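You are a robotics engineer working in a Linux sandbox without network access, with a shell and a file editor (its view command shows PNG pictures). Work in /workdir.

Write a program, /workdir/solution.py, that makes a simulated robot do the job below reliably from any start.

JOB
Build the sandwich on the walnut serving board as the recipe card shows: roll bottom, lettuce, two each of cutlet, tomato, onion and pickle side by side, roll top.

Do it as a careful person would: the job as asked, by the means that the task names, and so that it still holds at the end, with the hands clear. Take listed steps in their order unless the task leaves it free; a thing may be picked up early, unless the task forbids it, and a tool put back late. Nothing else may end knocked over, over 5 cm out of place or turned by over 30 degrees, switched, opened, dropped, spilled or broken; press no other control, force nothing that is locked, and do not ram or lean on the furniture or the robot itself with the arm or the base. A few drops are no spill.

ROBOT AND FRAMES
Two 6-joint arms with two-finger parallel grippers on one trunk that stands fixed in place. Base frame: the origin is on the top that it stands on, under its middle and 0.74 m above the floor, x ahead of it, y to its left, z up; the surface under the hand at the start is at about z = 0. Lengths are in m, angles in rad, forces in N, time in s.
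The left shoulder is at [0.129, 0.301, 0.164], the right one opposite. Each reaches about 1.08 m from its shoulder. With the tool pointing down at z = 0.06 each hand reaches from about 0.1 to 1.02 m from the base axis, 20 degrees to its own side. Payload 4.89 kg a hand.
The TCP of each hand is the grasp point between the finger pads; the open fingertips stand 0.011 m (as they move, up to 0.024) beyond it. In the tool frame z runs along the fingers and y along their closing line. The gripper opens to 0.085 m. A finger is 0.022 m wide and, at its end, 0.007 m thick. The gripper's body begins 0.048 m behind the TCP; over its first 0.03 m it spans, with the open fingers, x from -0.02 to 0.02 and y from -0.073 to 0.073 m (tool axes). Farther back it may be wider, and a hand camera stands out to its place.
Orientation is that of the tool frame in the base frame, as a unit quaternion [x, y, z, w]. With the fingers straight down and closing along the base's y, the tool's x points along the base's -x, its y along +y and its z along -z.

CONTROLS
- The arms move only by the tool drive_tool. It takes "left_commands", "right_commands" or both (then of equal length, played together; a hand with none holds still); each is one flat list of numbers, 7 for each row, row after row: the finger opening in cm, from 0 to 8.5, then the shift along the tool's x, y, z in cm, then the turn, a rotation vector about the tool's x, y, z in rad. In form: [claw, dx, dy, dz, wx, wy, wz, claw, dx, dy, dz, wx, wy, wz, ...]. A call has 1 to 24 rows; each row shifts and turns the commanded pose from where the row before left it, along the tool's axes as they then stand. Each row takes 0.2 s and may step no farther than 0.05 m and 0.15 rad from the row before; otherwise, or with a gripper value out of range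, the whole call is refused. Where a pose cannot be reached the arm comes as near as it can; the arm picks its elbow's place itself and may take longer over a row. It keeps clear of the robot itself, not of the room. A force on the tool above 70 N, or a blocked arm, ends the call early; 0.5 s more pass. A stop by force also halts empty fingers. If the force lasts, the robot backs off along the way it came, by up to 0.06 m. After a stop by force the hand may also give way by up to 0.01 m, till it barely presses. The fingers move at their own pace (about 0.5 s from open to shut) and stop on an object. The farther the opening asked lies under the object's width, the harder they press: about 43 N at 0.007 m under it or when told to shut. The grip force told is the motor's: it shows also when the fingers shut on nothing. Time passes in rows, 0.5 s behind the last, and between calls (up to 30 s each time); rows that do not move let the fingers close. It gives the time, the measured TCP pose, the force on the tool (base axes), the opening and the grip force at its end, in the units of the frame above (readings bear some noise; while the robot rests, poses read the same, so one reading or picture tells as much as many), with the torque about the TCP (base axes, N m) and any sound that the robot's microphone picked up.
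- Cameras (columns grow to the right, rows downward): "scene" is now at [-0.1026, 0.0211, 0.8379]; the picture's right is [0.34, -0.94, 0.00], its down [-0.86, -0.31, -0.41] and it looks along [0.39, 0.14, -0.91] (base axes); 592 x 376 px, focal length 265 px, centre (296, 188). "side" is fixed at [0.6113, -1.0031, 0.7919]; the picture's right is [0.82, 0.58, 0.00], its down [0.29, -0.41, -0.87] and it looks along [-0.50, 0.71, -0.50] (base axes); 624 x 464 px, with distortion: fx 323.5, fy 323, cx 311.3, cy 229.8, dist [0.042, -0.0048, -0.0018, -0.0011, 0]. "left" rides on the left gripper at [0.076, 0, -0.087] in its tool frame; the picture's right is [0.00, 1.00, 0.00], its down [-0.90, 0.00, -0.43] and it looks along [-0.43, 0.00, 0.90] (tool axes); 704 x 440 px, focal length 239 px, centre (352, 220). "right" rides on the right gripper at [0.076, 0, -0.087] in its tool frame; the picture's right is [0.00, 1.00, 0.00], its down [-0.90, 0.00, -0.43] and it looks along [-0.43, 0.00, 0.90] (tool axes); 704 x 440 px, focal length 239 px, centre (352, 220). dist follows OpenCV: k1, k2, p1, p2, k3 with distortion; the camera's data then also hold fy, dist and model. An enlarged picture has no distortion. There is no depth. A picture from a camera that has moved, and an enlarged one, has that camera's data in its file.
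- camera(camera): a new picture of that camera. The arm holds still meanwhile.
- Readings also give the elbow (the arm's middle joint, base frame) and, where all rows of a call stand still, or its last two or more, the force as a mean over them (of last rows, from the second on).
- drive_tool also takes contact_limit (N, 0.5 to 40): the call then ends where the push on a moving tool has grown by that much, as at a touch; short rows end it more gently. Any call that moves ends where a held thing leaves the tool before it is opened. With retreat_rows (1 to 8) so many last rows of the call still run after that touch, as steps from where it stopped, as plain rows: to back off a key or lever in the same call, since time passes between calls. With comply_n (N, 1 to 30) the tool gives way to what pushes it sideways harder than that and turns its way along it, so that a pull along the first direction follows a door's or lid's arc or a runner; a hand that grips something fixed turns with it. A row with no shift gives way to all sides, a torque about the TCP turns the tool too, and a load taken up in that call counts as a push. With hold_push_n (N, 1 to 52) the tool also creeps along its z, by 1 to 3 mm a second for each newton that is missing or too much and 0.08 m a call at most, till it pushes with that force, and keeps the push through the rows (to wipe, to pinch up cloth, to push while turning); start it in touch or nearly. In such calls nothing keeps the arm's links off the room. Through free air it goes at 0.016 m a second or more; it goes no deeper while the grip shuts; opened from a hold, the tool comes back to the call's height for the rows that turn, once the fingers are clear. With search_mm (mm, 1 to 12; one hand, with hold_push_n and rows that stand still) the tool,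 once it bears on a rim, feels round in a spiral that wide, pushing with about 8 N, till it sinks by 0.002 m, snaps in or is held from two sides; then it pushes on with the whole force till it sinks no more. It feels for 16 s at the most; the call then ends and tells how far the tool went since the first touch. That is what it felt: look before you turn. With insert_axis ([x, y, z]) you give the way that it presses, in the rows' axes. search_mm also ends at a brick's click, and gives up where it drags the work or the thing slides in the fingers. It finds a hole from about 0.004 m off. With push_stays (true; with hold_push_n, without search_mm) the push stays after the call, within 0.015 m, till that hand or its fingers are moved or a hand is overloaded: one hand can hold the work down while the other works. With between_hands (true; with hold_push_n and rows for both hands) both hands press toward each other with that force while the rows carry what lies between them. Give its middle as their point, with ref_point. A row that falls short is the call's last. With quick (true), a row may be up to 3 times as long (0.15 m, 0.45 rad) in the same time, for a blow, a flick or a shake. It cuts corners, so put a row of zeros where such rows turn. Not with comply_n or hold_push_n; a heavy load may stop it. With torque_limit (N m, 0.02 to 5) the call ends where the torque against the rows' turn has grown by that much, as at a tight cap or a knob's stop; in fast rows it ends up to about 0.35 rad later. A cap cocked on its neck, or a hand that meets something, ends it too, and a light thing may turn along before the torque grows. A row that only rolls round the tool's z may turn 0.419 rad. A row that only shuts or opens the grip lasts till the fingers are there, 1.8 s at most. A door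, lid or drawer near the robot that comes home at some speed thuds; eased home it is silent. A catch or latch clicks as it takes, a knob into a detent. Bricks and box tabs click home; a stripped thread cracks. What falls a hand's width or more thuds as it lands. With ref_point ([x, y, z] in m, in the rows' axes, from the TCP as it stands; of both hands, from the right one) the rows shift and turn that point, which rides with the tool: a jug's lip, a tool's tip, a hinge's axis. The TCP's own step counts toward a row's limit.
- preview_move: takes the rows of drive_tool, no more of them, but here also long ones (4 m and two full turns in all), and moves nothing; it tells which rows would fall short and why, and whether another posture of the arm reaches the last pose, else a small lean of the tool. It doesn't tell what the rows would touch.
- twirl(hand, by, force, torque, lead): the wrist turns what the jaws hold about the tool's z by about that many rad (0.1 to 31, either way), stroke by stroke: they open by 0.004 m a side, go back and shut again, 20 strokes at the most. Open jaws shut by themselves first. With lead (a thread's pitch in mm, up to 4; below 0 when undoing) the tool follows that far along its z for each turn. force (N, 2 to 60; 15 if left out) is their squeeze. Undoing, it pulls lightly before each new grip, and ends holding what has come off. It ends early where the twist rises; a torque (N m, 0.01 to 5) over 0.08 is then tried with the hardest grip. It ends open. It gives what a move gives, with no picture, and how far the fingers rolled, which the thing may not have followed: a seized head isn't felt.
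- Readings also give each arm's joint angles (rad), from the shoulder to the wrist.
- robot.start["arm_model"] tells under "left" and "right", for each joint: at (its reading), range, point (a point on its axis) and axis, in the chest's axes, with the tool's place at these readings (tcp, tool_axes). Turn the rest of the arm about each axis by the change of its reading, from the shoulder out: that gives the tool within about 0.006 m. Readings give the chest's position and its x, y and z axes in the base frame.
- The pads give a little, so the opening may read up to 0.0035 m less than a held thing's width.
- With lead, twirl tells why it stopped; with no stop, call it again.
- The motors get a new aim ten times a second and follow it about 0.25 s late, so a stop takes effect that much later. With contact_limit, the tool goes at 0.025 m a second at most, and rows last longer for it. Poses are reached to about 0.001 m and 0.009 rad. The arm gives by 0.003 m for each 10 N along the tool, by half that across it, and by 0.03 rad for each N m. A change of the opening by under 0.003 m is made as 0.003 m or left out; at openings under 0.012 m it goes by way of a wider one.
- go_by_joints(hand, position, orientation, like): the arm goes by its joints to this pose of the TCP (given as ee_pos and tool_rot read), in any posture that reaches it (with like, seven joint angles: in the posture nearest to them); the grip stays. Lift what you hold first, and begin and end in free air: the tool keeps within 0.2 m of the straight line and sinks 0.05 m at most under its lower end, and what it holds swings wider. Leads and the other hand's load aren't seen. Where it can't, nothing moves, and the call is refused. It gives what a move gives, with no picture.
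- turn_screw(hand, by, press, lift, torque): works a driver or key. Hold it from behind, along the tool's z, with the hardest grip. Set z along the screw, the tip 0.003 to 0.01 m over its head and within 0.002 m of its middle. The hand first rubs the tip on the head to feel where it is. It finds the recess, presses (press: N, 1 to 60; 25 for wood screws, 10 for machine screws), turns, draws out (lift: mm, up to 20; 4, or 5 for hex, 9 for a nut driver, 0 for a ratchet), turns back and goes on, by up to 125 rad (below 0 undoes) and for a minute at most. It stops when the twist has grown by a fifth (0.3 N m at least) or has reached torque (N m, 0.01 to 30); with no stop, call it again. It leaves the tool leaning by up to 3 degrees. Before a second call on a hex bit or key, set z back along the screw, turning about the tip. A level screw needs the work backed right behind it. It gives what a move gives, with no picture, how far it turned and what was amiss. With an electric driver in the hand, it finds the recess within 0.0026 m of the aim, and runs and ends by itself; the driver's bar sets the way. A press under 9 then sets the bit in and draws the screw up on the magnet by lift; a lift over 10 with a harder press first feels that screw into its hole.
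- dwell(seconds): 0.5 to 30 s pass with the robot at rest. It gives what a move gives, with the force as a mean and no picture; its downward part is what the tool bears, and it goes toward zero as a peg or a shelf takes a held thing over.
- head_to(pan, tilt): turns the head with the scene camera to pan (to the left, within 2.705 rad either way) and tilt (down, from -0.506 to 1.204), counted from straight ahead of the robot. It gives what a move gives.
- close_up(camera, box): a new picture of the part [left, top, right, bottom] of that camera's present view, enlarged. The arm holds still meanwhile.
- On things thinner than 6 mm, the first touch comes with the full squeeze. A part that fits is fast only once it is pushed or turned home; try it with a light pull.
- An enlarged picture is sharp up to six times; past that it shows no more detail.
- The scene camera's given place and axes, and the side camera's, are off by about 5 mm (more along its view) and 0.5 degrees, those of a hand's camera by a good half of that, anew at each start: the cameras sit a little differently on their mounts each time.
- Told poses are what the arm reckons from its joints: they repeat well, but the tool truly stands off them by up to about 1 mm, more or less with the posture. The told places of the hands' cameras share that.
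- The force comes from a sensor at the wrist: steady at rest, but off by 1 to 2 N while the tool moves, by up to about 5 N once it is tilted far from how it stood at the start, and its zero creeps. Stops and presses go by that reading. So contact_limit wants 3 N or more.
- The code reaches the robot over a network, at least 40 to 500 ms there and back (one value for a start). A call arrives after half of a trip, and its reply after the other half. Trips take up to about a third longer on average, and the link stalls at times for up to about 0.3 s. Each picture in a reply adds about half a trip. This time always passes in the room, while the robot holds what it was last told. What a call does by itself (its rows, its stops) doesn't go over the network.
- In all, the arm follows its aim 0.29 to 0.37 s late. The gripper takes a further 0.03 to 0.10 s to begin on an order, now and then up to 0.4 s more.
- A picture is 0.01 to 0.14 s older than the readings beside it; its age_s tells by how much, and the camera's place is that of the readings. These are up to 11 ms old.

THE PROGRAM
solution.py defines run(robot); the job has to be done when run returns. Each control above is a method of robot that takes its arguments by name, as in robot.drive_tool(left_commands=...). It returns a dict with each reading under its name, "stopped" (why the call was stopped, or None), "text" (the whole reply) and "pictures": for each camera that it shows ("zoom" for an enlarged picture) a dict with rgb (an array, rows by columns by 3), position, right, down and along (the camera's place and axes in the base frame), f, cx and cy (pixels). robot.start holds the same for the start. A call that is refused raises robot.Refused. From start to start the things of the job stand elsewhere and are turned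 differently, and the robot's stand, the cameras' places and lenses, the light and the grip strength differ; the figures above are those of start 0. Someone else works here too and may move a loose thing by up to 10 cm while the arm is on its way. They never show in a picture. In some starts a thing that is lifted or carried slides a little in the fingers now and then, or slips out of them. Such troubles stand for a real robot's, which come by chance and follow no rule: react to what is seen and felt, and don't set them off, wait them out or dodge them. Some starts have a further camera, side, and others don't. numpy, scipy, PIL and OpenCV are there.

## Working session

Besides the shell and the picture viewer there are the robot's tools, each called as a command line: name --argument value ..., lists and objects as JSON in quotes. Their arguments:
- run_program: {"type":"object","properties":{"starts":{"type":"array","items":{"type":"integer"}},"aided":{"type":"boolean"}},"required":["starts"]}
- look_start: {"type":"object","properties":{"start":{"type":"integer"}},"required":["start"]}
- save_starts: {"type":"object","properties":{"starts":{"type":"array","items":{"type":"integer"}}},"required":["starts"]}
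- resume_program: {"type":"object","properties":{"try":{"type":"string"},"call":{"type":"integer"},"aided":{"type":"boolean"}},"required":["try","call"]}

Start 0 reads:
clock: 0.0
left_ee_pos: [0.5628, 0.5569, 0.2512]
left_tool_rot: [0.001, 1.0, 0.0, 0.0]
left_ft_force: [0.0, 0.0, 0.0]
left_moment: [0.0, 0.0, 0.0]
left_gripper_width: 0.0852
left_grasp_force: 0.0
left_joint angles: [-0.527, 0.054, 0.0, 1.761, 1.815, 1.571, -0.527]
left_elbow: [0.084, 0.4261, 0.5879]
right_ee_pos: [0.4746, 0.0116, 0.3156]
right_tool_rot: [0.0, 1.0, 0.0, 0.0]
right_ft_force: [0.0, 0.0, 0.0]
right_moment: [0.0, 0.0, 0.0]
right_gripper_width: 0.0852
right_grasp_force: 0.0
right_joint angles: [0.581, 0.218, 0.0, 1.407, 1.625, 1.571, 0.579]
right_elbow: [0.1329, -0.3641, 0.5788]
chest position: [-0.0, 0.0, 0.164]
chest axes: [[1.0, -0.0004, 0.0], [0.0004, 1.0, 0.0], [0.0, 0.0, 1.0]]
head pan, tilt: [0.351, 1.148]
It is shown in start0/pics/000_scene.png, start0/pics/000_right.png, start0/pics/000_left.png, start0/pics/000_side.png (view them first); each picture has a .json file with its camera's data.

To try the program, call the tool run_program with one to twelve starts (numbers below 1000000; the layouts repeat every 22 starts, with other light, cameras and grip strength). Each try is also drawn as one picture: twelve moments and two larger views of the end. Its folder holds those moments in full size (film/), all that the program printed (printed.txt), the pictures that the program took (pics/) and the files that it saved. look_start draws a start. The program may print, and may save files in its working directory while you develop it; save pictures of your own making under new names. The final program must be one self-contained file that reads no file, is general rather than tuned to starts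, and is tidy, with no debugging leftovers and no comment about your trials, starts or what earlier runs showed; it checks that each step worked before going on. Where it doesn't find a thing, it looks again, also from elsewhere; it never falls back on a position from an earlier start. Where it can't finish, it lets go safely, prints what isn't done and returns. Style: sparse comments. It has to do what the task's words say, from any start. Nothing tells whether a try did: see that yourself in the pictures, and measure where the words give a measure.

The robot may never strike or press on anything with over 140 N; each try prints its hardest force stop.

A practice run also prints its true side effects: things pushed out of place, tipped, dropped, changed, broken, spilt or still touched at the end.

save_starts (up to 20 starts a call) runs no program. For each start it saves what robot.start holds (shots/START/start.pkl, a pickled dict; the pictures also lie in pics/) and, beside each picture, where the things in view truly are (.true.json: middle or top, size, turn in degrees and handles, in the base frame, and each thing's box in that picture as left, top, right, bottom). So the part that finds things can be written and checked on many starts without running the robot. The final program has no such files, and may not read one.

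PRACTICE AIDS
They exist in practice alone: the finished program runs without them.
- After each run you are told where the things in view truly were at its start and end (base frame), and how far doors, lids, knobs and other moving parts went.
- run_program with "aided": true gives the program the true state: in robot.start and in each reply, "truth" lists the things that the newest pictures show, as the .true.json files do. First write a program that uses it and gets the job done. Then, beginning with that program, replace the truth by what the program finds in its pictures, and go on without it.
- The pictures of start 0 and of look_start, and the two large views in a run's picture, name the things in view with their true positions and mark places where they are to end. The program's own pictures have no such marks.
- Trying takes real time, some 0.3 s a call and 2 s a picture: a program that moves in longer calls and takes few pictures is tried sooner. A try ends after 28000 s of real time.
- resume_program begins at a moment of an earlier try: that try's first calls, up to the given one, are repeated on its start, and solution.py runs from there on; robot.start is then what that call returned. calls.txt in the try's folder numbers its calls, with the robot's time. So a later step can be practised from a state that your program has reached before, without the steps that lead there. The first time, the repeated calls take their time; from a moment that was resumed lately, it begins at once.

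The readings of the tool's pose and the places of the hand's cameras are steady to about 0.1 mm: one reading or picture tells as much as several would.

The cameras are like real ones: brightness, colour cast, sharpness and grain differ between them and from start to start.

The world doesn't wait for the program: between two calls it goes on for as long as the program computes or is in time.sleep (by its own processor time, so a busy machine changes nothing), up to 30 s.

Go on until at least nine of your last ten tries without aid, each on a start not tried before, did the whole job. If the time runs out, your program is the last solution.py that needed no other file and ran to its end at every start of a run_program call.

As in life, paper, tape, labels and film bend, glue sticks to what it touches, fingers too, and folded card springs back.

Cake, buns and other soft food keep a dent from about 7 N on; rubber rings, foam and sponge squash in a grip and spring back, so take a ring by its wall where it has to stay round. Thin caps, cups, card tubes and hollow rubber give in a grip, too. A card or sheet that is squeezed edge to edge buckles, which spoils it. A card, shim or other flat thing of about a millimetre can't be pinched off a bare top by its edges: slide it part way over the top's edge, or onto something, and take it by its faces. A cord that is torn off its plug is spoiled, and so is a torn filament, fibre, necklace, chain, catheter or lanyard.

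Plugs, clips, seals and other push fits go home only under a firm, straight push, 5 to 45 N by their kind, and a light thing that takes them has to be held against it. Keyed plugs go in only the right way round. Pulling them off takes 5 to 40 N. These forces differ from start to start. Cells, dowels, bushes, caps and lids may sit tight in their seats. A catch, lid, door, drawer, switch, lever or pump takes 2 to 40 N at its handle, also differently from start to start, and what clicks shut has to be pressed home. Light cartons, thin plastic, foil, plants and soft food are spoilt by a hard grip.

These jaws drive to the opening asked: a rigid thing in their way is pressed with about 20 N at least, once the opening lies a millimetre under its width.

```bash
cd /workdir; ls -laR . | head -60; nproc; free -g; python3 -c "import cv2, scipy, numpy, PIL; print(cv2.__version__, scipy.__version__, numpy.__version__, PIL.__version__)"; python3 --version
```

```text
.:
total 16
drwxr-xr-x  4 agent agent 4096 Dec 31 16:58 .
drwxr-xr-x 22 root  root  4096 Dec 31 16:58 ..
drwxr-xr-x  2 agent agent 4096 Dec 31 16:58 pics
drwxr-xr-x  3 agent agent 4096 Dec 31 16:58 start0

./pics:
total 8
drwxr-xr-x 2 agent agent 4096 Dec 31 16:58 .
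drwxr-xr-x 4 agent agent 4096 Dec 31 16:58 ..

./start0:
total 12
drwxr-xr-x 3 agent agent 4096 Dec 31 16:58 .
drwxr-xr-x 4 agent agent 4096 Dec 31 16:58 ..
drwxr-xr-x 2 agent agent 4096 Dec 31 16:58 pics

./start0/pics:
total 1488
drwxr-xr-x 2 agent agent   4096 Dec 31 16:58 .
drwxr-xr-x 3 agent agent   4096 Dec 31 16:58 ..
-rw-r--r-- 1 agent agent    197 Jan  1  1970 000_left.json
-rw-r--r-- 1 agent agent 330458 Jan  1  1970 000_left.png
-rw-r--r-- 1 agent agent    196 Jan  1  1970 000_right.json
-rw-r--r-- 1 agent agent 404688 Jan  1  1970 000_right.png
-rw-r--r-- 1 agent agent    197 Jan  1  1970 000_scene.json
-rw-r--r-- 1 agent agent 356394 Jan  1  1970 000_scene.png
-rw-r--r-- 1 agent agent    277 Jan  1  1970 000_side.json
-rw-r--r-- 1 agent agent 399895 Jan  1  1970 000_side.png
2
               total        used        free      shared  buff/cache   available
Mem:               3           0           3           0           0           3
Swap:              0           0           0
4.12.0 1.16.1 2.3.5 12.3.0
Python 3.13.15
```

View /workdir/start0/pics/000_scene.png

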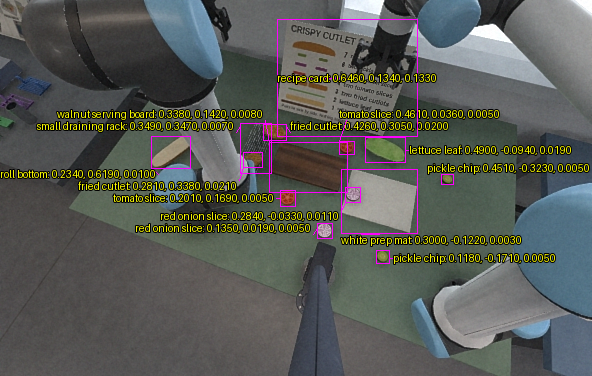

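View /workdir/start0/pics/000_right.png

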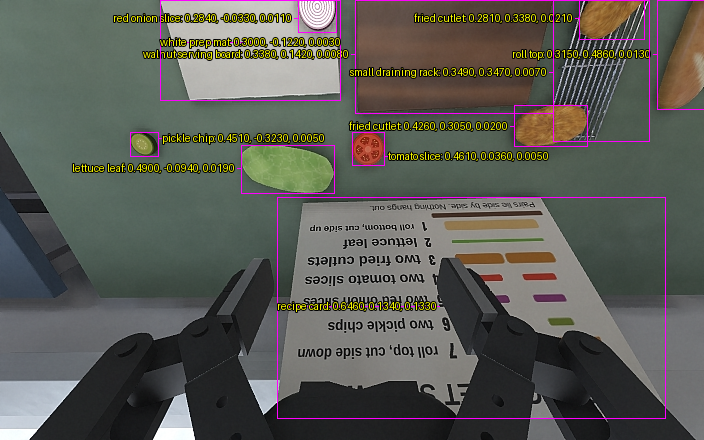

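View /workdir/start0/pics/000_left.png

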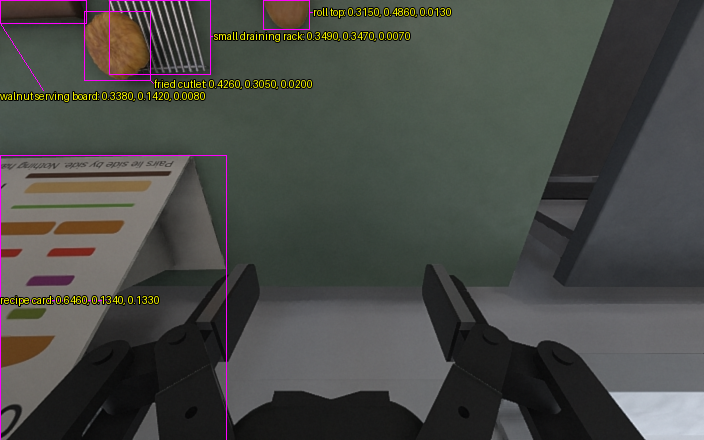

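View /workdir/start0/pics/000_side.png

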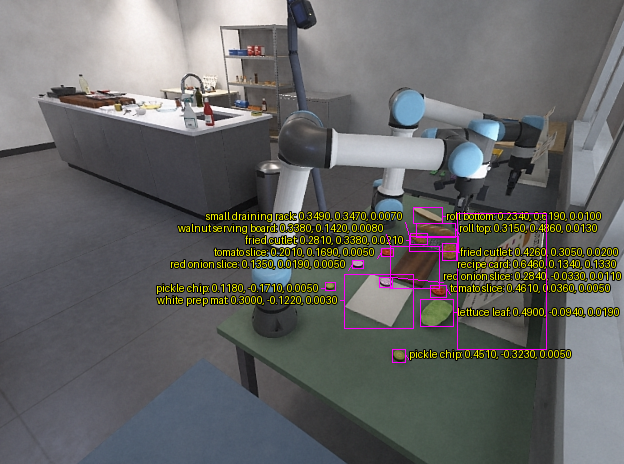

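save_starts --starts '[0,1,2,3,4,5,6,7,8,9,10,11,12,13,14,15,16,17,18,19]'

```text
shots/0: start.pkl, pics/000_scene.true.json, pics/000_right.true.json, pics/000_left.true.json, pics/000_side.true.json
shots/1: start.pkl, pics/000_scene.true.json, pics/000_right.true.json, pics/000_left.true.json, pics/000_side.true.json
shots/2: start.pkl, pics/000_scene.true.json, pics/000_right.true.json, pics/000_left.true.json, pics/000_side.true.json
shots/3: start.pkl, pics/000_scene.true.json, pics/000_right.true.json, pics/000_left.true.json, pics/000_side.true.json
shots/4: start.pkl, pics/000_scene.true.json, pics/000_right.true.json, pics/000_left.true.json, pics/000_side.true.json
shots/5: start.pkl, pics/000_scene.true.json, pics/000_right.true.json, pics/000_left.true.json, pics/000_side.true.json
shots/6: start.pkl, pics/000_scene.true.json, pics/000_right.true.json, pics/000_left.true.json, pics/000_side.true.json
shots/7: start.pkl, pics/000_scene.true.json, pics/000_right.true.json, pics/000_left.true.json, pics/000_side.true.json
shots/8: start.pkl, pics/000_scene.true.json, pics/000_right.true.json, pics/000_left.true.json, pics/000_side.true.json
shots/9: start.pkl, pics/000_scene.true.json, pics/000_right.true.json, pics/000_left.true.json, pics/000_side.true.json
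shots/10: start.pkl, pics/000_scene.true.json, pics/000_right.true.json, pics/000_left.true.json, pics/000_side.true.json
shots/11: start.pkl, pics/000_scene.true.json, pics/000_right.true.json, pics/000_left.true.json, pics/000_side.true.json
shots/12: start.pkl, pics/000_scene.true.json, pics/000_right.true.json, pics/000_left.true.json, pics/000_side.true.json
shots/13: start.pkl, pics/000_scene.true.json, pics/000_right.true.json, pics/000_left.true.json, pics/000_side.true.json
shots/14: start.pkl, pics/000_scene.true.json, pics/000_right.true.json, pics/000_left.true.json, pics/000_side.true.json
shots/15: start.pkl, pics/000_scene.true.json, pics/000_right.true.json, pics/000_left.true.json, pics/000_side.true.json
shots/16: start.pkl, pics/000_scene.true.json, pics/000_right.true.json, pics/000_left.true.json, pics/000_side.true.json
shots/17: start.pkl, pics/000_scene.true.json, pics/000_right.true.json, pics/000_left.true.json, pics/000_side.true.json
shots/18: start.pkl, pics/000_scene.true.json, pics/000_right.true.json, pics/000_left.true.json, pics/000_side.true.json
shots/19: start.pkl, pics/000_scene.true.json, pics/000_right.true.json, pics/000_left.true.json, pics/000_side.true.json
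```

```bash
cd /workdir; cat start0/pics/*.json
```

```text
{"position": [0.4865, 0.5564, 0.3385], "right": [-0.0001, 1.0, -0.0019], "down": [0.9029, 0.0009, 0.4299], "along": [0.4299, -0.0017, -0.9029], "f": 238.6, "cx": 352.0, "cy": 220.0, "age_s": 0.093}{"position": [0.3986, 0.0122, 0.4023], "right": [-0.0016, 1.0, -0.0018], "down": [0.9023, 0.0021, 0.4311], "along": [0.4311, -0.001, -0.9023], "f": 238.6, "cx": 352.0, "cy": 220.0, "age_s": 0.074}{"position": [-0.1026, 0.0211, 0.8379], "right": [0.3434, -0.9392, 0.0], "down": [-0.8566, -0.3132, -0.41], "along": [0.3851, 0.1408, -0.9121], "f": 265.0, "cx": 296.0, "cy": 188.0, "age_s": 0.069}{"position": [0.6113, -1.0031, 0.7919], "right": [0.8165, 0.5773, 0.0], "down": [0.2894, -0.4094, -0.8652], "along": [-0.4995, 0.7065, -0.5013], "f": 323.5, "cx": 311.3, "cy": 229.8, "fy": 323.0, "dist": [0.042, -0.0048, -0.0018, -0.0011, 0], "model": "radial", "age_s": 0.099}
```

save_starts --starts '[20,21]'

```text
shots/20: start.pkl, pics/000_scene.true.json, pics/000_right.true.json, pics/000_left.true.json, pics/000_side.true.json
shots/21: start.pkl, pics/000_scene.true.json, pics/000_right.true.json, pics/000_left.true.json, pics/000_side.true.json
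```

```bash
cd /workdir; ls -R shots/0; cat shots/0/pics/000_scene.true.json; echo; python3 -c "
import pickle
s=pickle.load(open('shots/0/start.pkl','rb'))
for k,v in s.items():
    if k=='pictures':
        for c,p in v.items(): print(c,{a:(b if a!='rgb' else b.shape) for a,b in p.items()})
    else: print(k,repr(v))
"
```

```text
shots/0:
pics
start.pkl

shots/0/pics:
000_left.json
000_left.png
000_left.true.json
000_right.json
000_right.png
000_right.true.json
000_scene.json
000_scene.png
000_scene.true.json
000_side.json
000_side.png
000_side.true.json
{"time_s": 0.0, "things": [{"name": "roll bottom", "centre": [0.234, 0.619, 0.01], "size": [0.18, 0.058, 0.02], "yaw": 155.0, "tilt": 0, "foot_top_z": [0.0, 0.02], "box": [151, 136, 190, 168]}, {"name": "lettuce leaf", "centre": [0.49, -0.094, 0.019], "corners": [[0.499, -0.162, 0.016], [0.522, -0.032, 0.017], [0.472, -0.031, 0.017], [0.463, -0.162, 0.015]], "top_z": 0.021, "own_corners": [[0.472, -0.031, 0.017], [0.453, -0.145, 0.018], [0.507, -0.154, 0.018], [0.528, -0.041, 0.017]], "lies_open": 1.0, "box": [365, 137, 405, 162]}, {"name": "fried cutlet", "centre": [0.281, 0.338, 0.021], "size": [0.054, 0.085, 0.016], "yaw": 57.0, "tilt": 0, "foot_top_z": [0.013, 0.029], "box": [243, 152, 262, 167]}, {"name": "fried cutlet", "centre": [0.426, 0.305, 0.02], "size": [0.054, 0.085, 0.016], "yaw": -169.0, "tilt": 21, "foot_top_z": [-0.004, 0.044], "box": [263, 124, 286, 140]}, {"name": "tomato slice", "centre": [0.461, 0.036, 0.005], "size": [0.052, 0.052, 0.009], "yaw": -88.0, "tilt": 0, "foot_top_z": [0.0, 0.009], "box": [339, 141, 354, 154]}, {"name": "tomato slice", "centre": [0.201, 0.169, 0.005], "size": [0.052, 0.052, 0.009], "yaw": -114.0, "tilt": 0, "foot_top_z": [0.0, 0.009], "box": [280, 190, 295, 206]}, {"name":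 "red onion slice", "centre": [0.135, 0.019, 0.005], "size": [0.048, 0.048, 0.009], "yaw": 156.0, "tilt": 0, "foot_top_z": [0.0, 0.009], "box": [317, 223, 332, 238]}, {"name": "red onion slice", "centre": [0.284, -0.033, 0.011], "size": [0.048, 0.048, 0.009], "yaw": 64.0, "tilt": 0, "foot_top_z": [0.006, 0.015], "box": [345, 187, 360, 202]}, {"name": "pickle chip", "centre": [0.118, -0.171, 0.005], "size": [0.036, 0.036, 0.009], "yaw": -162.0, "tilt": 0, "foot_top_z": [0.0, 0.009], "box": [376, 250, 389, 263]}, {"name": "pickle chip", "centre": [0.451, -0.323, 0.005], "size": [0.036, 0.036, 0.009], "yaw": -21.0, "tilt": 0, "foot_top_z": [0.0, 0.009], "box": [441, 174, 453, 184]}, {"name": "roll top", "centre": [0.315, 0.486, 0.013], "size": [0.18, 0.058, 0.026], "yaw": 5.0, "tilt": 0, "foot_top_z": [0.0, 0.026]}, {"name": "walnut serving board", "centre": [0.338, 0.142, 0.008], "size": [0.25, 0.13, 0.016], "yaw": -88.0, "tilt": 0, "foot_top_z": [0.0, 0.016], "box": [269, 142, 347, 192]}, {"name": "recipe card", "centre": [0.646, 0.134, 0.133], "size": [0.42, 0.193, 0.265], "yaw": -89.0, "tilt": 0, "foot_top_z": [0.0, 0.265], "box": [277, 19, 417, 136]}, {"name": "white prep mat", "centre": [0.3, -0.122, 0.003], "size": [0.225, 0.17, 0.006], "yaw": -88.0, "tilt": 0, "foot_top_z": [0.0, 0.006], "box": [341, 169, 417, 233]}, {"name": "small draining rack", "centre": [0.349, 0.347, 0.007], "size": [0.083, 0.2, 0.013], "yaw": -88.0, "tilt": 0, "foot_top_z": [0.0, 0.013], "box": [240, 123, 271, 173]}]}
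stopped None
text 'clock: 0.0\nleft_ee_pos: [0.5628, 0.5569, 0.2512]\nleft_tool_rot: [0.001, 1.0, 0.0, 0.0]\nleft_ft_force: [0.0, 0.0, 0.0]\nleft_moment: [0.0, 0.0, 0.0]\nleft_gripper_width: 0.0852\nleft_grasp_force: 0.0\nleft_joint angles: [-0.527, 0.054, 0.0, 1.761, 1.815, 1.571, -0.527]\nleft_elbow: [0.084, 0.4261, 0.5879]\nright_ee_pos: [0.4746, 0.0116, 0.3156]\nright_tool_rot: [0.0, 1.0, 0.0, 0.0]\nright_ft_force: [0.0, 0.0, 0.0]\nright_moment: [0.0, 0.0, 0.0]\nright_gripper_width: 0.0852\nright_grasp_force: 0.0\nright_joint angles: [0.581, 0.218, 0.0, 1.407, 1.625, 1.571, 0.579]\nright_elbow: [0.1329, -0.3641, 0.5788]\nchest position: [-0.0, 0.0, 0.164]\nchest axes: [[1.0, -0.0004, 0.0], [0.0004, 1.0, 0.0], [0.0, 0.0, 1.0]]\nhead pan, tilt: [0.351, 1.148]'
clock 0.0
left_ee_pos [0.5628, 0.5569, 0.2512]
left_tool_rot [0.001, 1.0, 0.0, 0.0]
left_ft_force [0.0, 0.0, 0.0]
left_moment [0.0, 0.0, 0.0]
left_gripper_width 0.0852
left_grasp_force 0.0
left_joint angles [-0.527, 0.054, 0.0, 1.761, 1.815, 1.571, -0.527]
left_elbow [0.084, 0.4261, 0.5879]
right_ee_pos [0.4746, 0.0116, 0.3156]
right_tool_rot [0.0, 1.0, 0.0, 0.0]
right_ft_force [0.0, 0.0, 0.0]
right_moment [0.0, 0.0, 0.0]
right_gripper_width 0.0852
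right_grasp_force 0.0
right_joint angles [0.581, 0.218, 0.0, 1.407, 1.625, 1.571, 0.579]
right_elbow [0.1329, -0.3641, 0.5788]
chest position [-0.0, 0.0, 0.164]
chest axes [[1.0, -0.0004, 0.0], [0.0004, 1.0, 0.0], [0.0, 0.0, 1.0]]
head pan, tilt [0.351, 1.148]
scene {'position': array([-0.1026,  0.0211,  0.8379]), 'right': array([ 0.3434, -0.9392,  0.    ]), 'down': array([-0.8566, -0.3132, -0.41  ]), 'along': array([ 0.3851,  0.1408, -0.9121]), 'f': 265.0, 'cx': 296.0, 'cy': 188.0, 'age_s': 0.069, 'rgb': (376, 592, 3)}
right {'position': array([0.3986, 0.0122, 0.4023]), 'right': array([-0.0016,  1.    , -0.0018]), 'down': array([0.9023, 0.0021, 0.4311]), 'along': array([ 0.4311, -0.001 , -0.9023]), 'f': 238.6, 'cx': 352.0, 'cy': 220.0, 'age_s': 0.074, 'rgb': (440, 704, 3)}
left {'position': array([0.4865, 0.5564, 0.3385]), 'right': array([-1.0e-04,  1.0e+00, -1.9e-03]), 'down': array([9.029e-01, 9.000e-04, 4.299e-01]), 'along': array([ 0.4299, -0.0017, -0.9029]), 'f': 238.6, 'cx': 352.0, 'cy': 220.0, 'age_s': 0.093, 'rgb': (440, 704, 3)}
side {'position': array([ 0.6113, -1.0031,  0.7919]), 'right': array([0.8165, 0.5773, 0.    ]), 'down': array([ 0.2894, -0.4094, -0.8652]), 'along': array([-0.4995,  0.7065, -0.5013]), 'f': 323.5, 'cx': 311.3, 'cy': 229.8, 'fy': 323.0, 'dist': array([ 0.042 , -0.0048, -0.0018, -0.0011,  0.    ]), 'model': 'radial', 'age_s': 0.099, 'rgb': (464, 624, 3)}
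arm_model {'left': {'at': [-0.52657, 0.05445, 0.0, 1.76156, 1.81549, 1.57045, -0.52709], 'range': [[-2.96706, 2.96706], [-1.65806, 1.95477], [0.0, 0.0], [0.03491, 2.86234], [-1.15192, 4.76475], [-2.96706, 2.96706], [-3.05433, 3.05433]], 'point': [[0.06, 0.42, 0.0], [0.1293, 0.3007, 0.0], [0.1293, 0.3007, 0.0], [0.0835, 0.4256, 0.4244], [0.4123, 0.6167, 0.3293], [0.4761, 0.5069, 0.3293], [0.5625, 0.5571, 0.2292]], 'axis': [[0.0, 0.0, -1.0], [-0.5025, 0.8646, 0.0], [0.0, 0.0, 0.0], [-0.5025, 0.8646, 0.0], [0.5025, -0.8646, 0.0], [0.8646, 0.5025, -0.0004], [0.0002, 0.0004, 1.0]], 'slides': [False, False, False, False, False, False, False], 'tcp': [0.5625, 0.557, 0.0872], 'tool_axes': [[-1.0, 0.0006, 0.0002], [0.0006, 1.0, -0.0004], [-0.0002, -0.0004, -1.0]]}, 'right': {'at': [0.58032, 0.21817, 0.0, 1.40691, 1.62543, 1.57149, 0.5798], 'range': [[-2.96706, 2.96706], [-1.65806, 1.95477], [0.0, 0.0], [0.03491, 2.86234], [-1.15192, 4.76475], [-2.96706, 2.96706], [-3.05433, 3.05433]], 'point': [[0.06, -0.42, 0.0], [-0.0157, -0.3046, 0.0], [-0.0157, -0.3046, 0.0], [0.1331, -0.3637, 0.415], [0.4604, -0.1491, 0.3937], [0.3908, -0.0429, 0.3937], [0.4745, 0.0119, 0.2938]], 'axis': [[0.0, 0.0, 1.0], [-0.5484, 0.8362, 0.0], [0.0, 0.0, 0.0], [-0.5484, 0.8362, 0.0], [0.5484, -0.8362, 0.0], [-0.8362, -0.5484, -0.0005], [0.0008, -0.0004, -1.0]], 'slides': [False, False, False, False, False, False, False], 'tcp': [0.4746, 0.0119, 0.1517], 'tool_axes': [[-1.0, -0.0006, -0.0008], [-0.0006, 1.0, -0.0004], [0.0008, -0.0004, -1.0]]}}
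```

```bash
cd /workdir; mkdir -p dev; cat > dev/sum.py <<'E'
import json,glob,pickle
for s in range(22):
    th={}
    for f in glob.glob(f'shots/{s}/pics/*.true.json'):
        for t in json.load(open(f))['things']:
            th[(t['name'],tuple(t['centre']))]=t
    st=pickle.load(open(f'shots/{s}/start.pkl','rb'))
    print('==',s,list(st['pictures']),'L',st['left_ee_pos'],'R',st['right_ee_pos'],st['head pan, tilt'],'Lb',st['arm_model']['left']['point'][0],st['arm_model']['right']['point'][0],st['chest position'], 'f',st['pictures']['left']['f'],st['pictures']['scene']['f'])
    for k in sorted(th):
        t=th[k]
        print('  ',t['name'][:16],t['centre'],t.get('size',''),t.get('yaw',''),t.get('tilt',''),t.get('top_z',''))
E
python3 dev/sum.py | head -130
```

```text
== 0 ['scene', 'right', 'left', 'side'] L [0.5628, 0.5569, 0.2512] R [0.4746, 0.0116, 0.3156] [0.351, 1.148] Lb [0.06, 0.42, 0.0] [0.06, -0.42, 0.0] [-0.0, 0.0, 0.164] f 238.6 265.0
   fried cutlet [0.281, 0.338, 0.021] [0.054, 0.085, 0.016] 57.0 0 
   fried cutlet [0.426, 0.305, 0.02] [0.054, 0.085, 0.016] -169.0 21 
   lettuce leaf [0.49, -0.094, 0.019]    0.021
   pickle chip [0.118, -0.171, 0.005] [0.036, 0.036, 0.009] -162.0 0 
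   pickle chip [0.451, -0.323, 0.005] [0.036, 0.036, 0.009] -21.0 0 
   recipe card [0.646, 0.134, 0.133] [0.42, 0.193, 0.265] -89.0 0 
   red onion slice [0.135, 0.019, 0.005] [0.048, 0.048, 0.009] 156.0 0 
   red onion slice [0.284, -0.033, 0.011] [0.048, 0.048, 0.009] 64.0 0 
   roll bottom [0.234, 0.619, 0.01] [0.18, 0.058, 0.02] 155.0 0 
   roll top [0.315, 0.486, 0.013] [0.18, 0.058, 0.026] 5.0 0 
   small draining r [0.349, 0.347, 0.007] [0.083, 0.2, 0.013] -88.0 0 
   tomato slice [0.201, 0.169, 0.005] [0.052, 0.052, 0.009] -114.0 0 
   tomato slice [0.461, 0.036, 0.005] [0.052, 0.052, 0.009] -88.0 0 
   walnut serving b [0.338, 0.142, 0.008] [0.25, 0.13, 0.016] -88.0 0 
   white prep mat [0.3, -0.122, 0.003] [0.225, 0.17, 0.006] -88.0 0 
== 1 ['scene', 'right', 'left', 'side'] L [0.515, 0.223, 0.2838] R [0.5339, -0.1723, 0.2809] [0.014, 1.089] Lb [0.06, 0.42, 0.0] [0.06, -0.42, 0.0] [-0.0001, -0.0001, 0.1638] f 238.6 240.2
   fried cutlet [0.212, 0.226, 0.021] [0.054, 0.085, 0.016] -111.0 0 
   fried cutlet [0.478, 0.216, 0.008] [0.054, 0.085, 0.016] 8.0 0 
   lettuce leaf [0.487, -0.191, 0.019]    0.021
   pickle chip [0.213, -0.008, 0.005] [0.036, 0.036, 0.009] 140.0 0 
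   pickle chip [0.341, -0.252, 0.011] [0.036, 0.036, 0.009] -177.0 0 
   recipe card [0.65, 0.067, 0.133] [0.42, 0.193, 0.265] -89.0 0 
   red onion slice [0.235, -0.385, 0.005] [0.048, 0.048, 0.009] -167.0 0 
   red onion slice [0.492, 0.046, 0.005] [0.048, 0.048, 0.009] -46.0 0 
   roll bottom [0.251, 0.513, 0.01] [0.18, 0.058, 0.02] 2.0 0 
   roll top [0.319, 0.385, 0.013] [0.18, 0.058, 0.026] 4.0 0 
   small draining r [0.301, 0.264, 0.007] [0.083, 0.2, 0.013] -88.0 0 
   tomato slice [0.195, 0.111, 0.005] [0.052, 0.052, 0.009] 64.0 0 
   tomato slice [0.278, -0.277, 0.011] [0.052, 0.052, 0.009] 179.0 0 
   upturned relish  [0.487, -0.191, 0.01] [0.114, 0.052, 0.02] -110.0 0 
   walnut serving b [0.339, 0.043, 0.008] [0.25, 0.13, 0.016] -94.0 0 
   white prep mat [0.29, -0.225, 0.003] [0.225, 0.17, 0.006] -90.0 0 
== 2 ['scene', 'right', 'left', 'side'] L [0.6187, 0.5056, 0.3392] R [0.5542, -0.0882, 0.301] [0.278, 1.103] Lb [0.06, 0.42, 0.0] [0.06, -0.42, 0.0] [0.0, -0.0001, 0.164] f 238.6 282.8
   fried cutlet [0.166, 0.268, 0.015] [0.054, 0.085, 0.016] 61.0 13 
   fried cutlet [0.341, 0.328, 0.021] [0.054, 0.085, 0.016] -107.0 0 
   lettuce leaf [0.461, -0.117, 0.019]    0.021
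   pickle chip [0.064, -0.211, 0.005] [0.036, 0.036, 0.009] 74.0 0 
   pickle chip [0.319, -0.365, 0.005] [0.036, 0.036, 0.009] 53.0 0 
   recipe card [0.61, 0.187, 0.133] [0.42, 0.193, 0.265] -88.0 0 
   red onion slice [0.315, -0.077, 0.011] [0.048, 0.048, 0.009] 101.0 0 
   red onion slice [0.443, -0.308, 0.005] [0.048, 0.048, 0.009] -176.0 0 
   roll bottom [0.238, 0.543, 0.01] [0.18, 0.058, 0.02] 16.0 0 
   roll top [0.307, 0.422, 0.013] [0.18, 0.058, 0.026] -4.0 0 
   tomato slice [0.126, 0.013, 0.005] [0.052, 0.052, 0.009] 89.0 0 
   tomato slice [0.419, 0.03, 0.005] [0.052, 0.052, 0.009] -109.0 0 
   walnut serving b [0.3, 0.1, 0.008] [0.25, 0.13, 0.016] -90.0 0 
   white prep mat [0.24, -0.175, 0.003] [0.225, 0.17, 0.006] -90.0 0 
== 3 ['scene', 'right', 'left', 'side'] L [0.4428, 0.4872, 0.2931] R [0.3881, 0.022, 0.3287] [0.087, 1.117] Lb [0.06, 0.42, 0.0] [0.06, -0.42, 0.0] [0.0, 0.0001, 0.1639] f 238.6 239.4
   fried cutlet [0.21, 0.204, 0.02] [0.054, 0.085, 0.016] -48.0 22 
   fried cutlet [0.436, 0.17, 0.008] [0.054, 0.085, 0.016] -44.0 0 
   lettuce leaf [0.513, -0.223, 0.019]    0.021
   pickle chip [0.148, -0.213, 0.005] [0.036, 0.036, 0.009] -178.0 0 
   pickle chip [0.176, -0.062, 0.005] [0.036, 0.036, 0.009] 94.0 0 
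   recipe card [0.644, 0.122, 0.133] [0.42, 0.193, 0.265] -95.0 0 
   red onion slice [0.18, 0.029, 0.005] [0.048, 0.048, 0.009] -83.0 0 
   red onion slice [0.19, -0.422, 0.005] [0.048, 0.048, 0.009] -143.0 0 
   roll bottom [0.432, 0.463, 0.01] [0.18, 0.058, 0.02] 178.0 0 
   roll top [0.22, 0.353, 0.013] [0.18, 0.058, 0.026] 7.0 0 
   small draining r [0.311, 0.242, 0.007] [0.083, 0.2, 0.013] -84.0 0 
   tomato slice [0.253, -0.138, 0.011] [0.052, 0.052, 0.009] 175.0 0 
   tomato slice [0.337, -0.407, 0.005] [0.052, 0.052, 0.009] 53.0 0 
   walnut serving b [0.344, 0.04, 0.008] [0.25, 0.13, 0.016] -84.0 0 
   white prep mat [0.29, -0.221, 0.003] [0.225, 0.17, 0.006] -91.0 0 
== 4 ['scene', 'right', 'left', 'side'] L [0.5529, 0.0945, 0.3247] R [0.2403, -0.7544, 0.2794] [0.002, 1.138] Lb [0.06, 0.42, 0.0] [0.06, -0.42, 0.0] [0.0001, -0.0001, 0.164] f 238.6 226.1
   fried cutlet [0.122, 0.145, 0.015] [0.054, 0.085, 0.016] 88.0 13 
   fried cutlet [0.355, 0.142, 0.02] [0.054, 0.085, 0.016] 92.0 20 
   lettuce leaf [0.442, -0.26, 0.019]    0.021
   pickle chip [0.176, -0.362, 0.011] [0.036, 0.036, 0.009] -124.0 0 
   pickle chip [0.369, -0.402, 0.005] [0.036, 0.036, 0.009] 125.0 0 
   recipe card [0.647, 0.015, 0.133] [0.42, 0.193, 0.265] -91.0 0 
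   red onion slice [0.179, -0.119, 0.005] [0.048, 0.048, 0.009] 180.0 0 
   red onion slice [0.266, -0.544, 0.005] [0.048, 0.048, 0.009] -103.0 0 
   roll bottom [0.41, 0.413, 0.01] [0.18, 0.058, 0.02] 156.0 0 
   roll top [0.336, 0.286, 0.013] [0.18, 0.058, 0.026] 175.0 0 
   small draining r [0.249, 0.158, 0.007] [0.083, 0.2, 0.013] -93.0 0 
   tomato slice [0.245, -0.374, 0.011] [0.052, 0.052, 0.009] -83.0 0 
   tomato slice [0.31, -0.302, 0.011] [0.052, 0.052, 0.009] 88.0 0 
   walnut serving b [0.375, -0.031, 0.008] [0.25, 0.13, 0.016] -93.0 0 
== 5 ['scene', 'right', 'left', 'side'] L [0.4604, 0.6469, 0.2429] R [0.4745, 0.0187, 0.2504] [0.447, 1.138] Lb [0.06, 0.42, 0.0] [0.06, -0.42, 0.0] [-0.0, 0.0, 0.164] f 238.6 223.6
   fried cutlet [0.203, 0.328, 0.015] [0.054, 0.085, 0.016] -65.0 13 
   fried cutlet [0.38, 0.338, 0.021] [0.054, 0.085, 0.016] -8.0 0 
   lettuce leaf [0.523, -0.107, 0.019]    0.021
   pickle chip [0.245, 0.152, 0.005] [0.036, 0.036, 0.009] -5.0 0 
   pickle chip [0.345, -0.03, 0.011] [0.036, 0.036, 0.009] -104.0 0 
   recipe card [0.634, 0.204, 0.133] [0.42, 0.193, 0.265] -92.0 0 
   red onion slice [0.333, -0.186, 0.011] [0.048, 0.048, 0.009] -16.0 0 
   red onion slice [0.468, 0.122, 0.005] [0.048, 0.048, 0.009] -106.0 0 
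   roll bottom [0.228, 0.632, 0.01] [0.18, 0.058, 0.02] -125.0 0 
   roll top [0.381, 0.461, 0.013] [0.18, 0.058, 0.026] -2.0 0 
   small draining r [0.332, 0.359, 0.007] [0.083, 0.2, 0.013] -94.0 0 
   tomato slice [0.118, -0.053, 0.005] [0.052, 0.052, 0.009] 3.0 0 
   tomato slice [0.149, -0.188, 0.005] [0.052, 0.052, 0.009] -154.0 0 
   walnut serving b [0.35, 0.15, 0.008] [0.25, 0.13, 0.016] -90.0 0 
   white prep mat [0.305, -0.138, 0.003] [0.225, 0.17, 0.006] -95.0 0 
== 6 ['scene', 'right', 'left', 'side'] L [0.5404, 0.1514, 0.2778] R [0.5728, -0.3654, 0.3131] [-0.178, 1.117] Lb [0.06, 0.42, 0.0] [0.06, -0.42, 0.0] [-0.0002, -0.0, 0.1639] f 238.6 223.4
   fried cutlet [0.154, 0.162, 0.021] [0.054, 0.085, 0.016] -103.0 0 
   fried cutlet [0.321, 0.1, 0.016] [0.054, 0.085, 0.016] 49.0 15 
   lettuce leaf [0.508, -0.226, 0.019]    0.021
   pickle chip [0.276, -0.412, 0.011] [0.036, 0.036, 0.009] 151.0 0 
   pickle chip [0.331, -0.492, 0.005] [0.036, 0.036, 0.009] -63.0 0 
   recipe card [0.651, -0.144, 0.133] [0.42, 0.193, 0.265] -89.0 0 
   red onion slice [0.066, -0.245, 0.005] [0.048, 0.048, 0.009] 77.0 0 
   roll bottom [0.307, 0.42, 0.01] [0.18, 0.058, 0.02] 31.0 0 
   roll top [0.422, 0.232, 0.013] [0.18, 0.058, 0.026] 26.0 0 
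   small draining r [0.209, 0.155, 0.007] [0.083, 0.2, 0.013] -97.0 0 
   tomato slice [0.204, -0.274, 0.009] [0.052, 0.052, 0.009] -166.0 10 
   tomato slice [0.311, -0.271, 0.011] [0.052, 0.052, 0.009] 35.0 0 
   walnut serving b [0.278, -0.098, 0.008] [0.25, 0.13, 0.016] 8.0 0 
   white prep mat [0.3, -0.318, 0.003] [0.225, 0.17, 0.006] -90.0 0 
== 7 ['scene', 'right', 'left', 'side'] L [0.4245, 0.4536, 0.3294] R [0.3879, 0.0307, 0.3221] [0.464, 1.175] Lb [0.06, 0.42, 0.0] [0.06, -0.42, 0.0] [-0.0001, 0.0001, 0.164] f 238.6 246.1
   fried cutlet [0.268, 0.335, 0.021] [0.054, 0.085, 0.016] -124.0 0 
   fried cutlet [0.391, 0.331, 0.021] [0.054, 0.085, 0.016] 162.0 0 
   lettuce leaf [0.425, -0.076, 0.019]    0.021
   pickle chip [0.071, -0.096, 0.005] [0.036, 0.036, 0.009] -42.0 0 
   pickle chip [0.317, -0.19, 0.011] [0.036, 0.036, 0.009] -168.0 0 
   recipe card [0.655, 0.113, 0.133] [0.42, 0.193, 0.265] -87.0 0 
   red onion slice [0.175, -0.322, 0.005] [0.048, 0.048, 0.009] 89.0 0 
   red onion slice [0.212, 0.091, 0.005] [0.048, 0.048, 0.009] 58.0 0 
   roll bottom [0.186, 0.626, 0.01] [0.18, 0.058, 0.02] 95.0 0 
   roll top [0.325, 0.463, 0.013] [0.18, 0.058, 0.026] 0.0 0 
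   small draining r [0.322, 0.361, 0.007] [0.083, 0.2, 0.013] -94.0 0 
   tomato slice [0.166, -0.049, 0.008] [0.052, 0.052, 0.009] -34.0 8 
   tomato slice [0.471, 0.069, 0.005] [0.052, 0.052, 0.009] -67.0 0 
   upturned relish  [0.425, -0.076, 0.01] [0.114, 0.052, 0.02] -77.0 0 
   walnut serving b [0.35, 0.15, 0.008] [0.25, 0.13, 0.016] -90.0 0 
   white prep mat [0.256, -0.129, 0.003] [0.225, 0.17, 0.006] -99.0 0 
== 8 ['scene', 'right', 'left', 'side'] L [0.6, 0.4382, 0.2549] R [0.6281, -0.0876, 0.2465] [0.188, 1.112] Lb [0.06, 0.42, 0.0] [0.06, -0.42, 0.0] [-0.0, 0.0001, 0.164] f 238.6 273.9
   fried cutlet [0.285, 0.255, 0.021] [0.054, 0.085, 0.016] -96.0 0 
   fried cutlet [0.395, 0.255, 0.021] [0.054, 0.085, 0.016] -87.0 0 Traceback (most recent call last):
  File "/workdir/dev/sum.py", line 11, in <module>
    print('  ',t['name'][:16],t['centre'],t.get('size',''),t.get('yaw',''),t.get('tilt',''),t.get('top_z',''))
    ~~~~~^^^^^^^^^^^^^^^^^^^^^^^^^^^^^^^^^^^^^^^^^^^^^^^^^^^^^^^^^^^^^^^^^^^^^^^^^^^^^^^^^^^^^^^^^^^^^^^^^^^^^
BrokenPipeError: [Errno 32] Broken pipe
```

```bash
cd /workdir; cat > dev/mont.py <<'E'
import sys,cv2,numpy as np
def mont(files,cols,out,scale=1.0,labels=None):
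    ims=[cv2.imread(f) if isinstance(f,str) else f for f in files]
    ims=[cv2.resize(i,None,fx=scale,fy=scale,interpolation=cv2.INTER_AREA if scale<1 else cv2.INTER_CUBIC) for i in ims]
    h=max(i.shape[0] for i in ims);w=max(i.shape[1] for i in ims)
    rows=(len(ims)+cols-1)//cols
    M=np.zeros((rows*h,cols*w,3),np.uint8)
    for k,i in enumerate(ims):
        r,c=divmod(k,cols)
        M[r*h:r*h+i.shape[0],c*w:c*w+i.shape[1]]=i
        if labels: cv2.putText(M,str(labels[k]),(c*w+4,r*h+16),0,0.55,(0,255,255),1)
    cv2.imwrite(out,M)
if __name__=='__main__':
    fs=sys.argv[4:]
    mont(fs,int(sys.argv[2]),sys.argv[1],float(sys.argv[3]),[f.split('/')[-1] for f in fs])
E
python3 -c "
import sys; sys.path.insert(0,'dev')
from mont import mont
mont([f'shots/{s}/pics/000_scene.png' for s in range(12)],3,'dev/m1.png',1.0,list(range(12)))
mont([f'shots/{s}/pics/000_scene.png' for s in range(12,22)],3,'dev/m2.png',1.0,list(range(12,22)))
"
```

```text
(no output)
```

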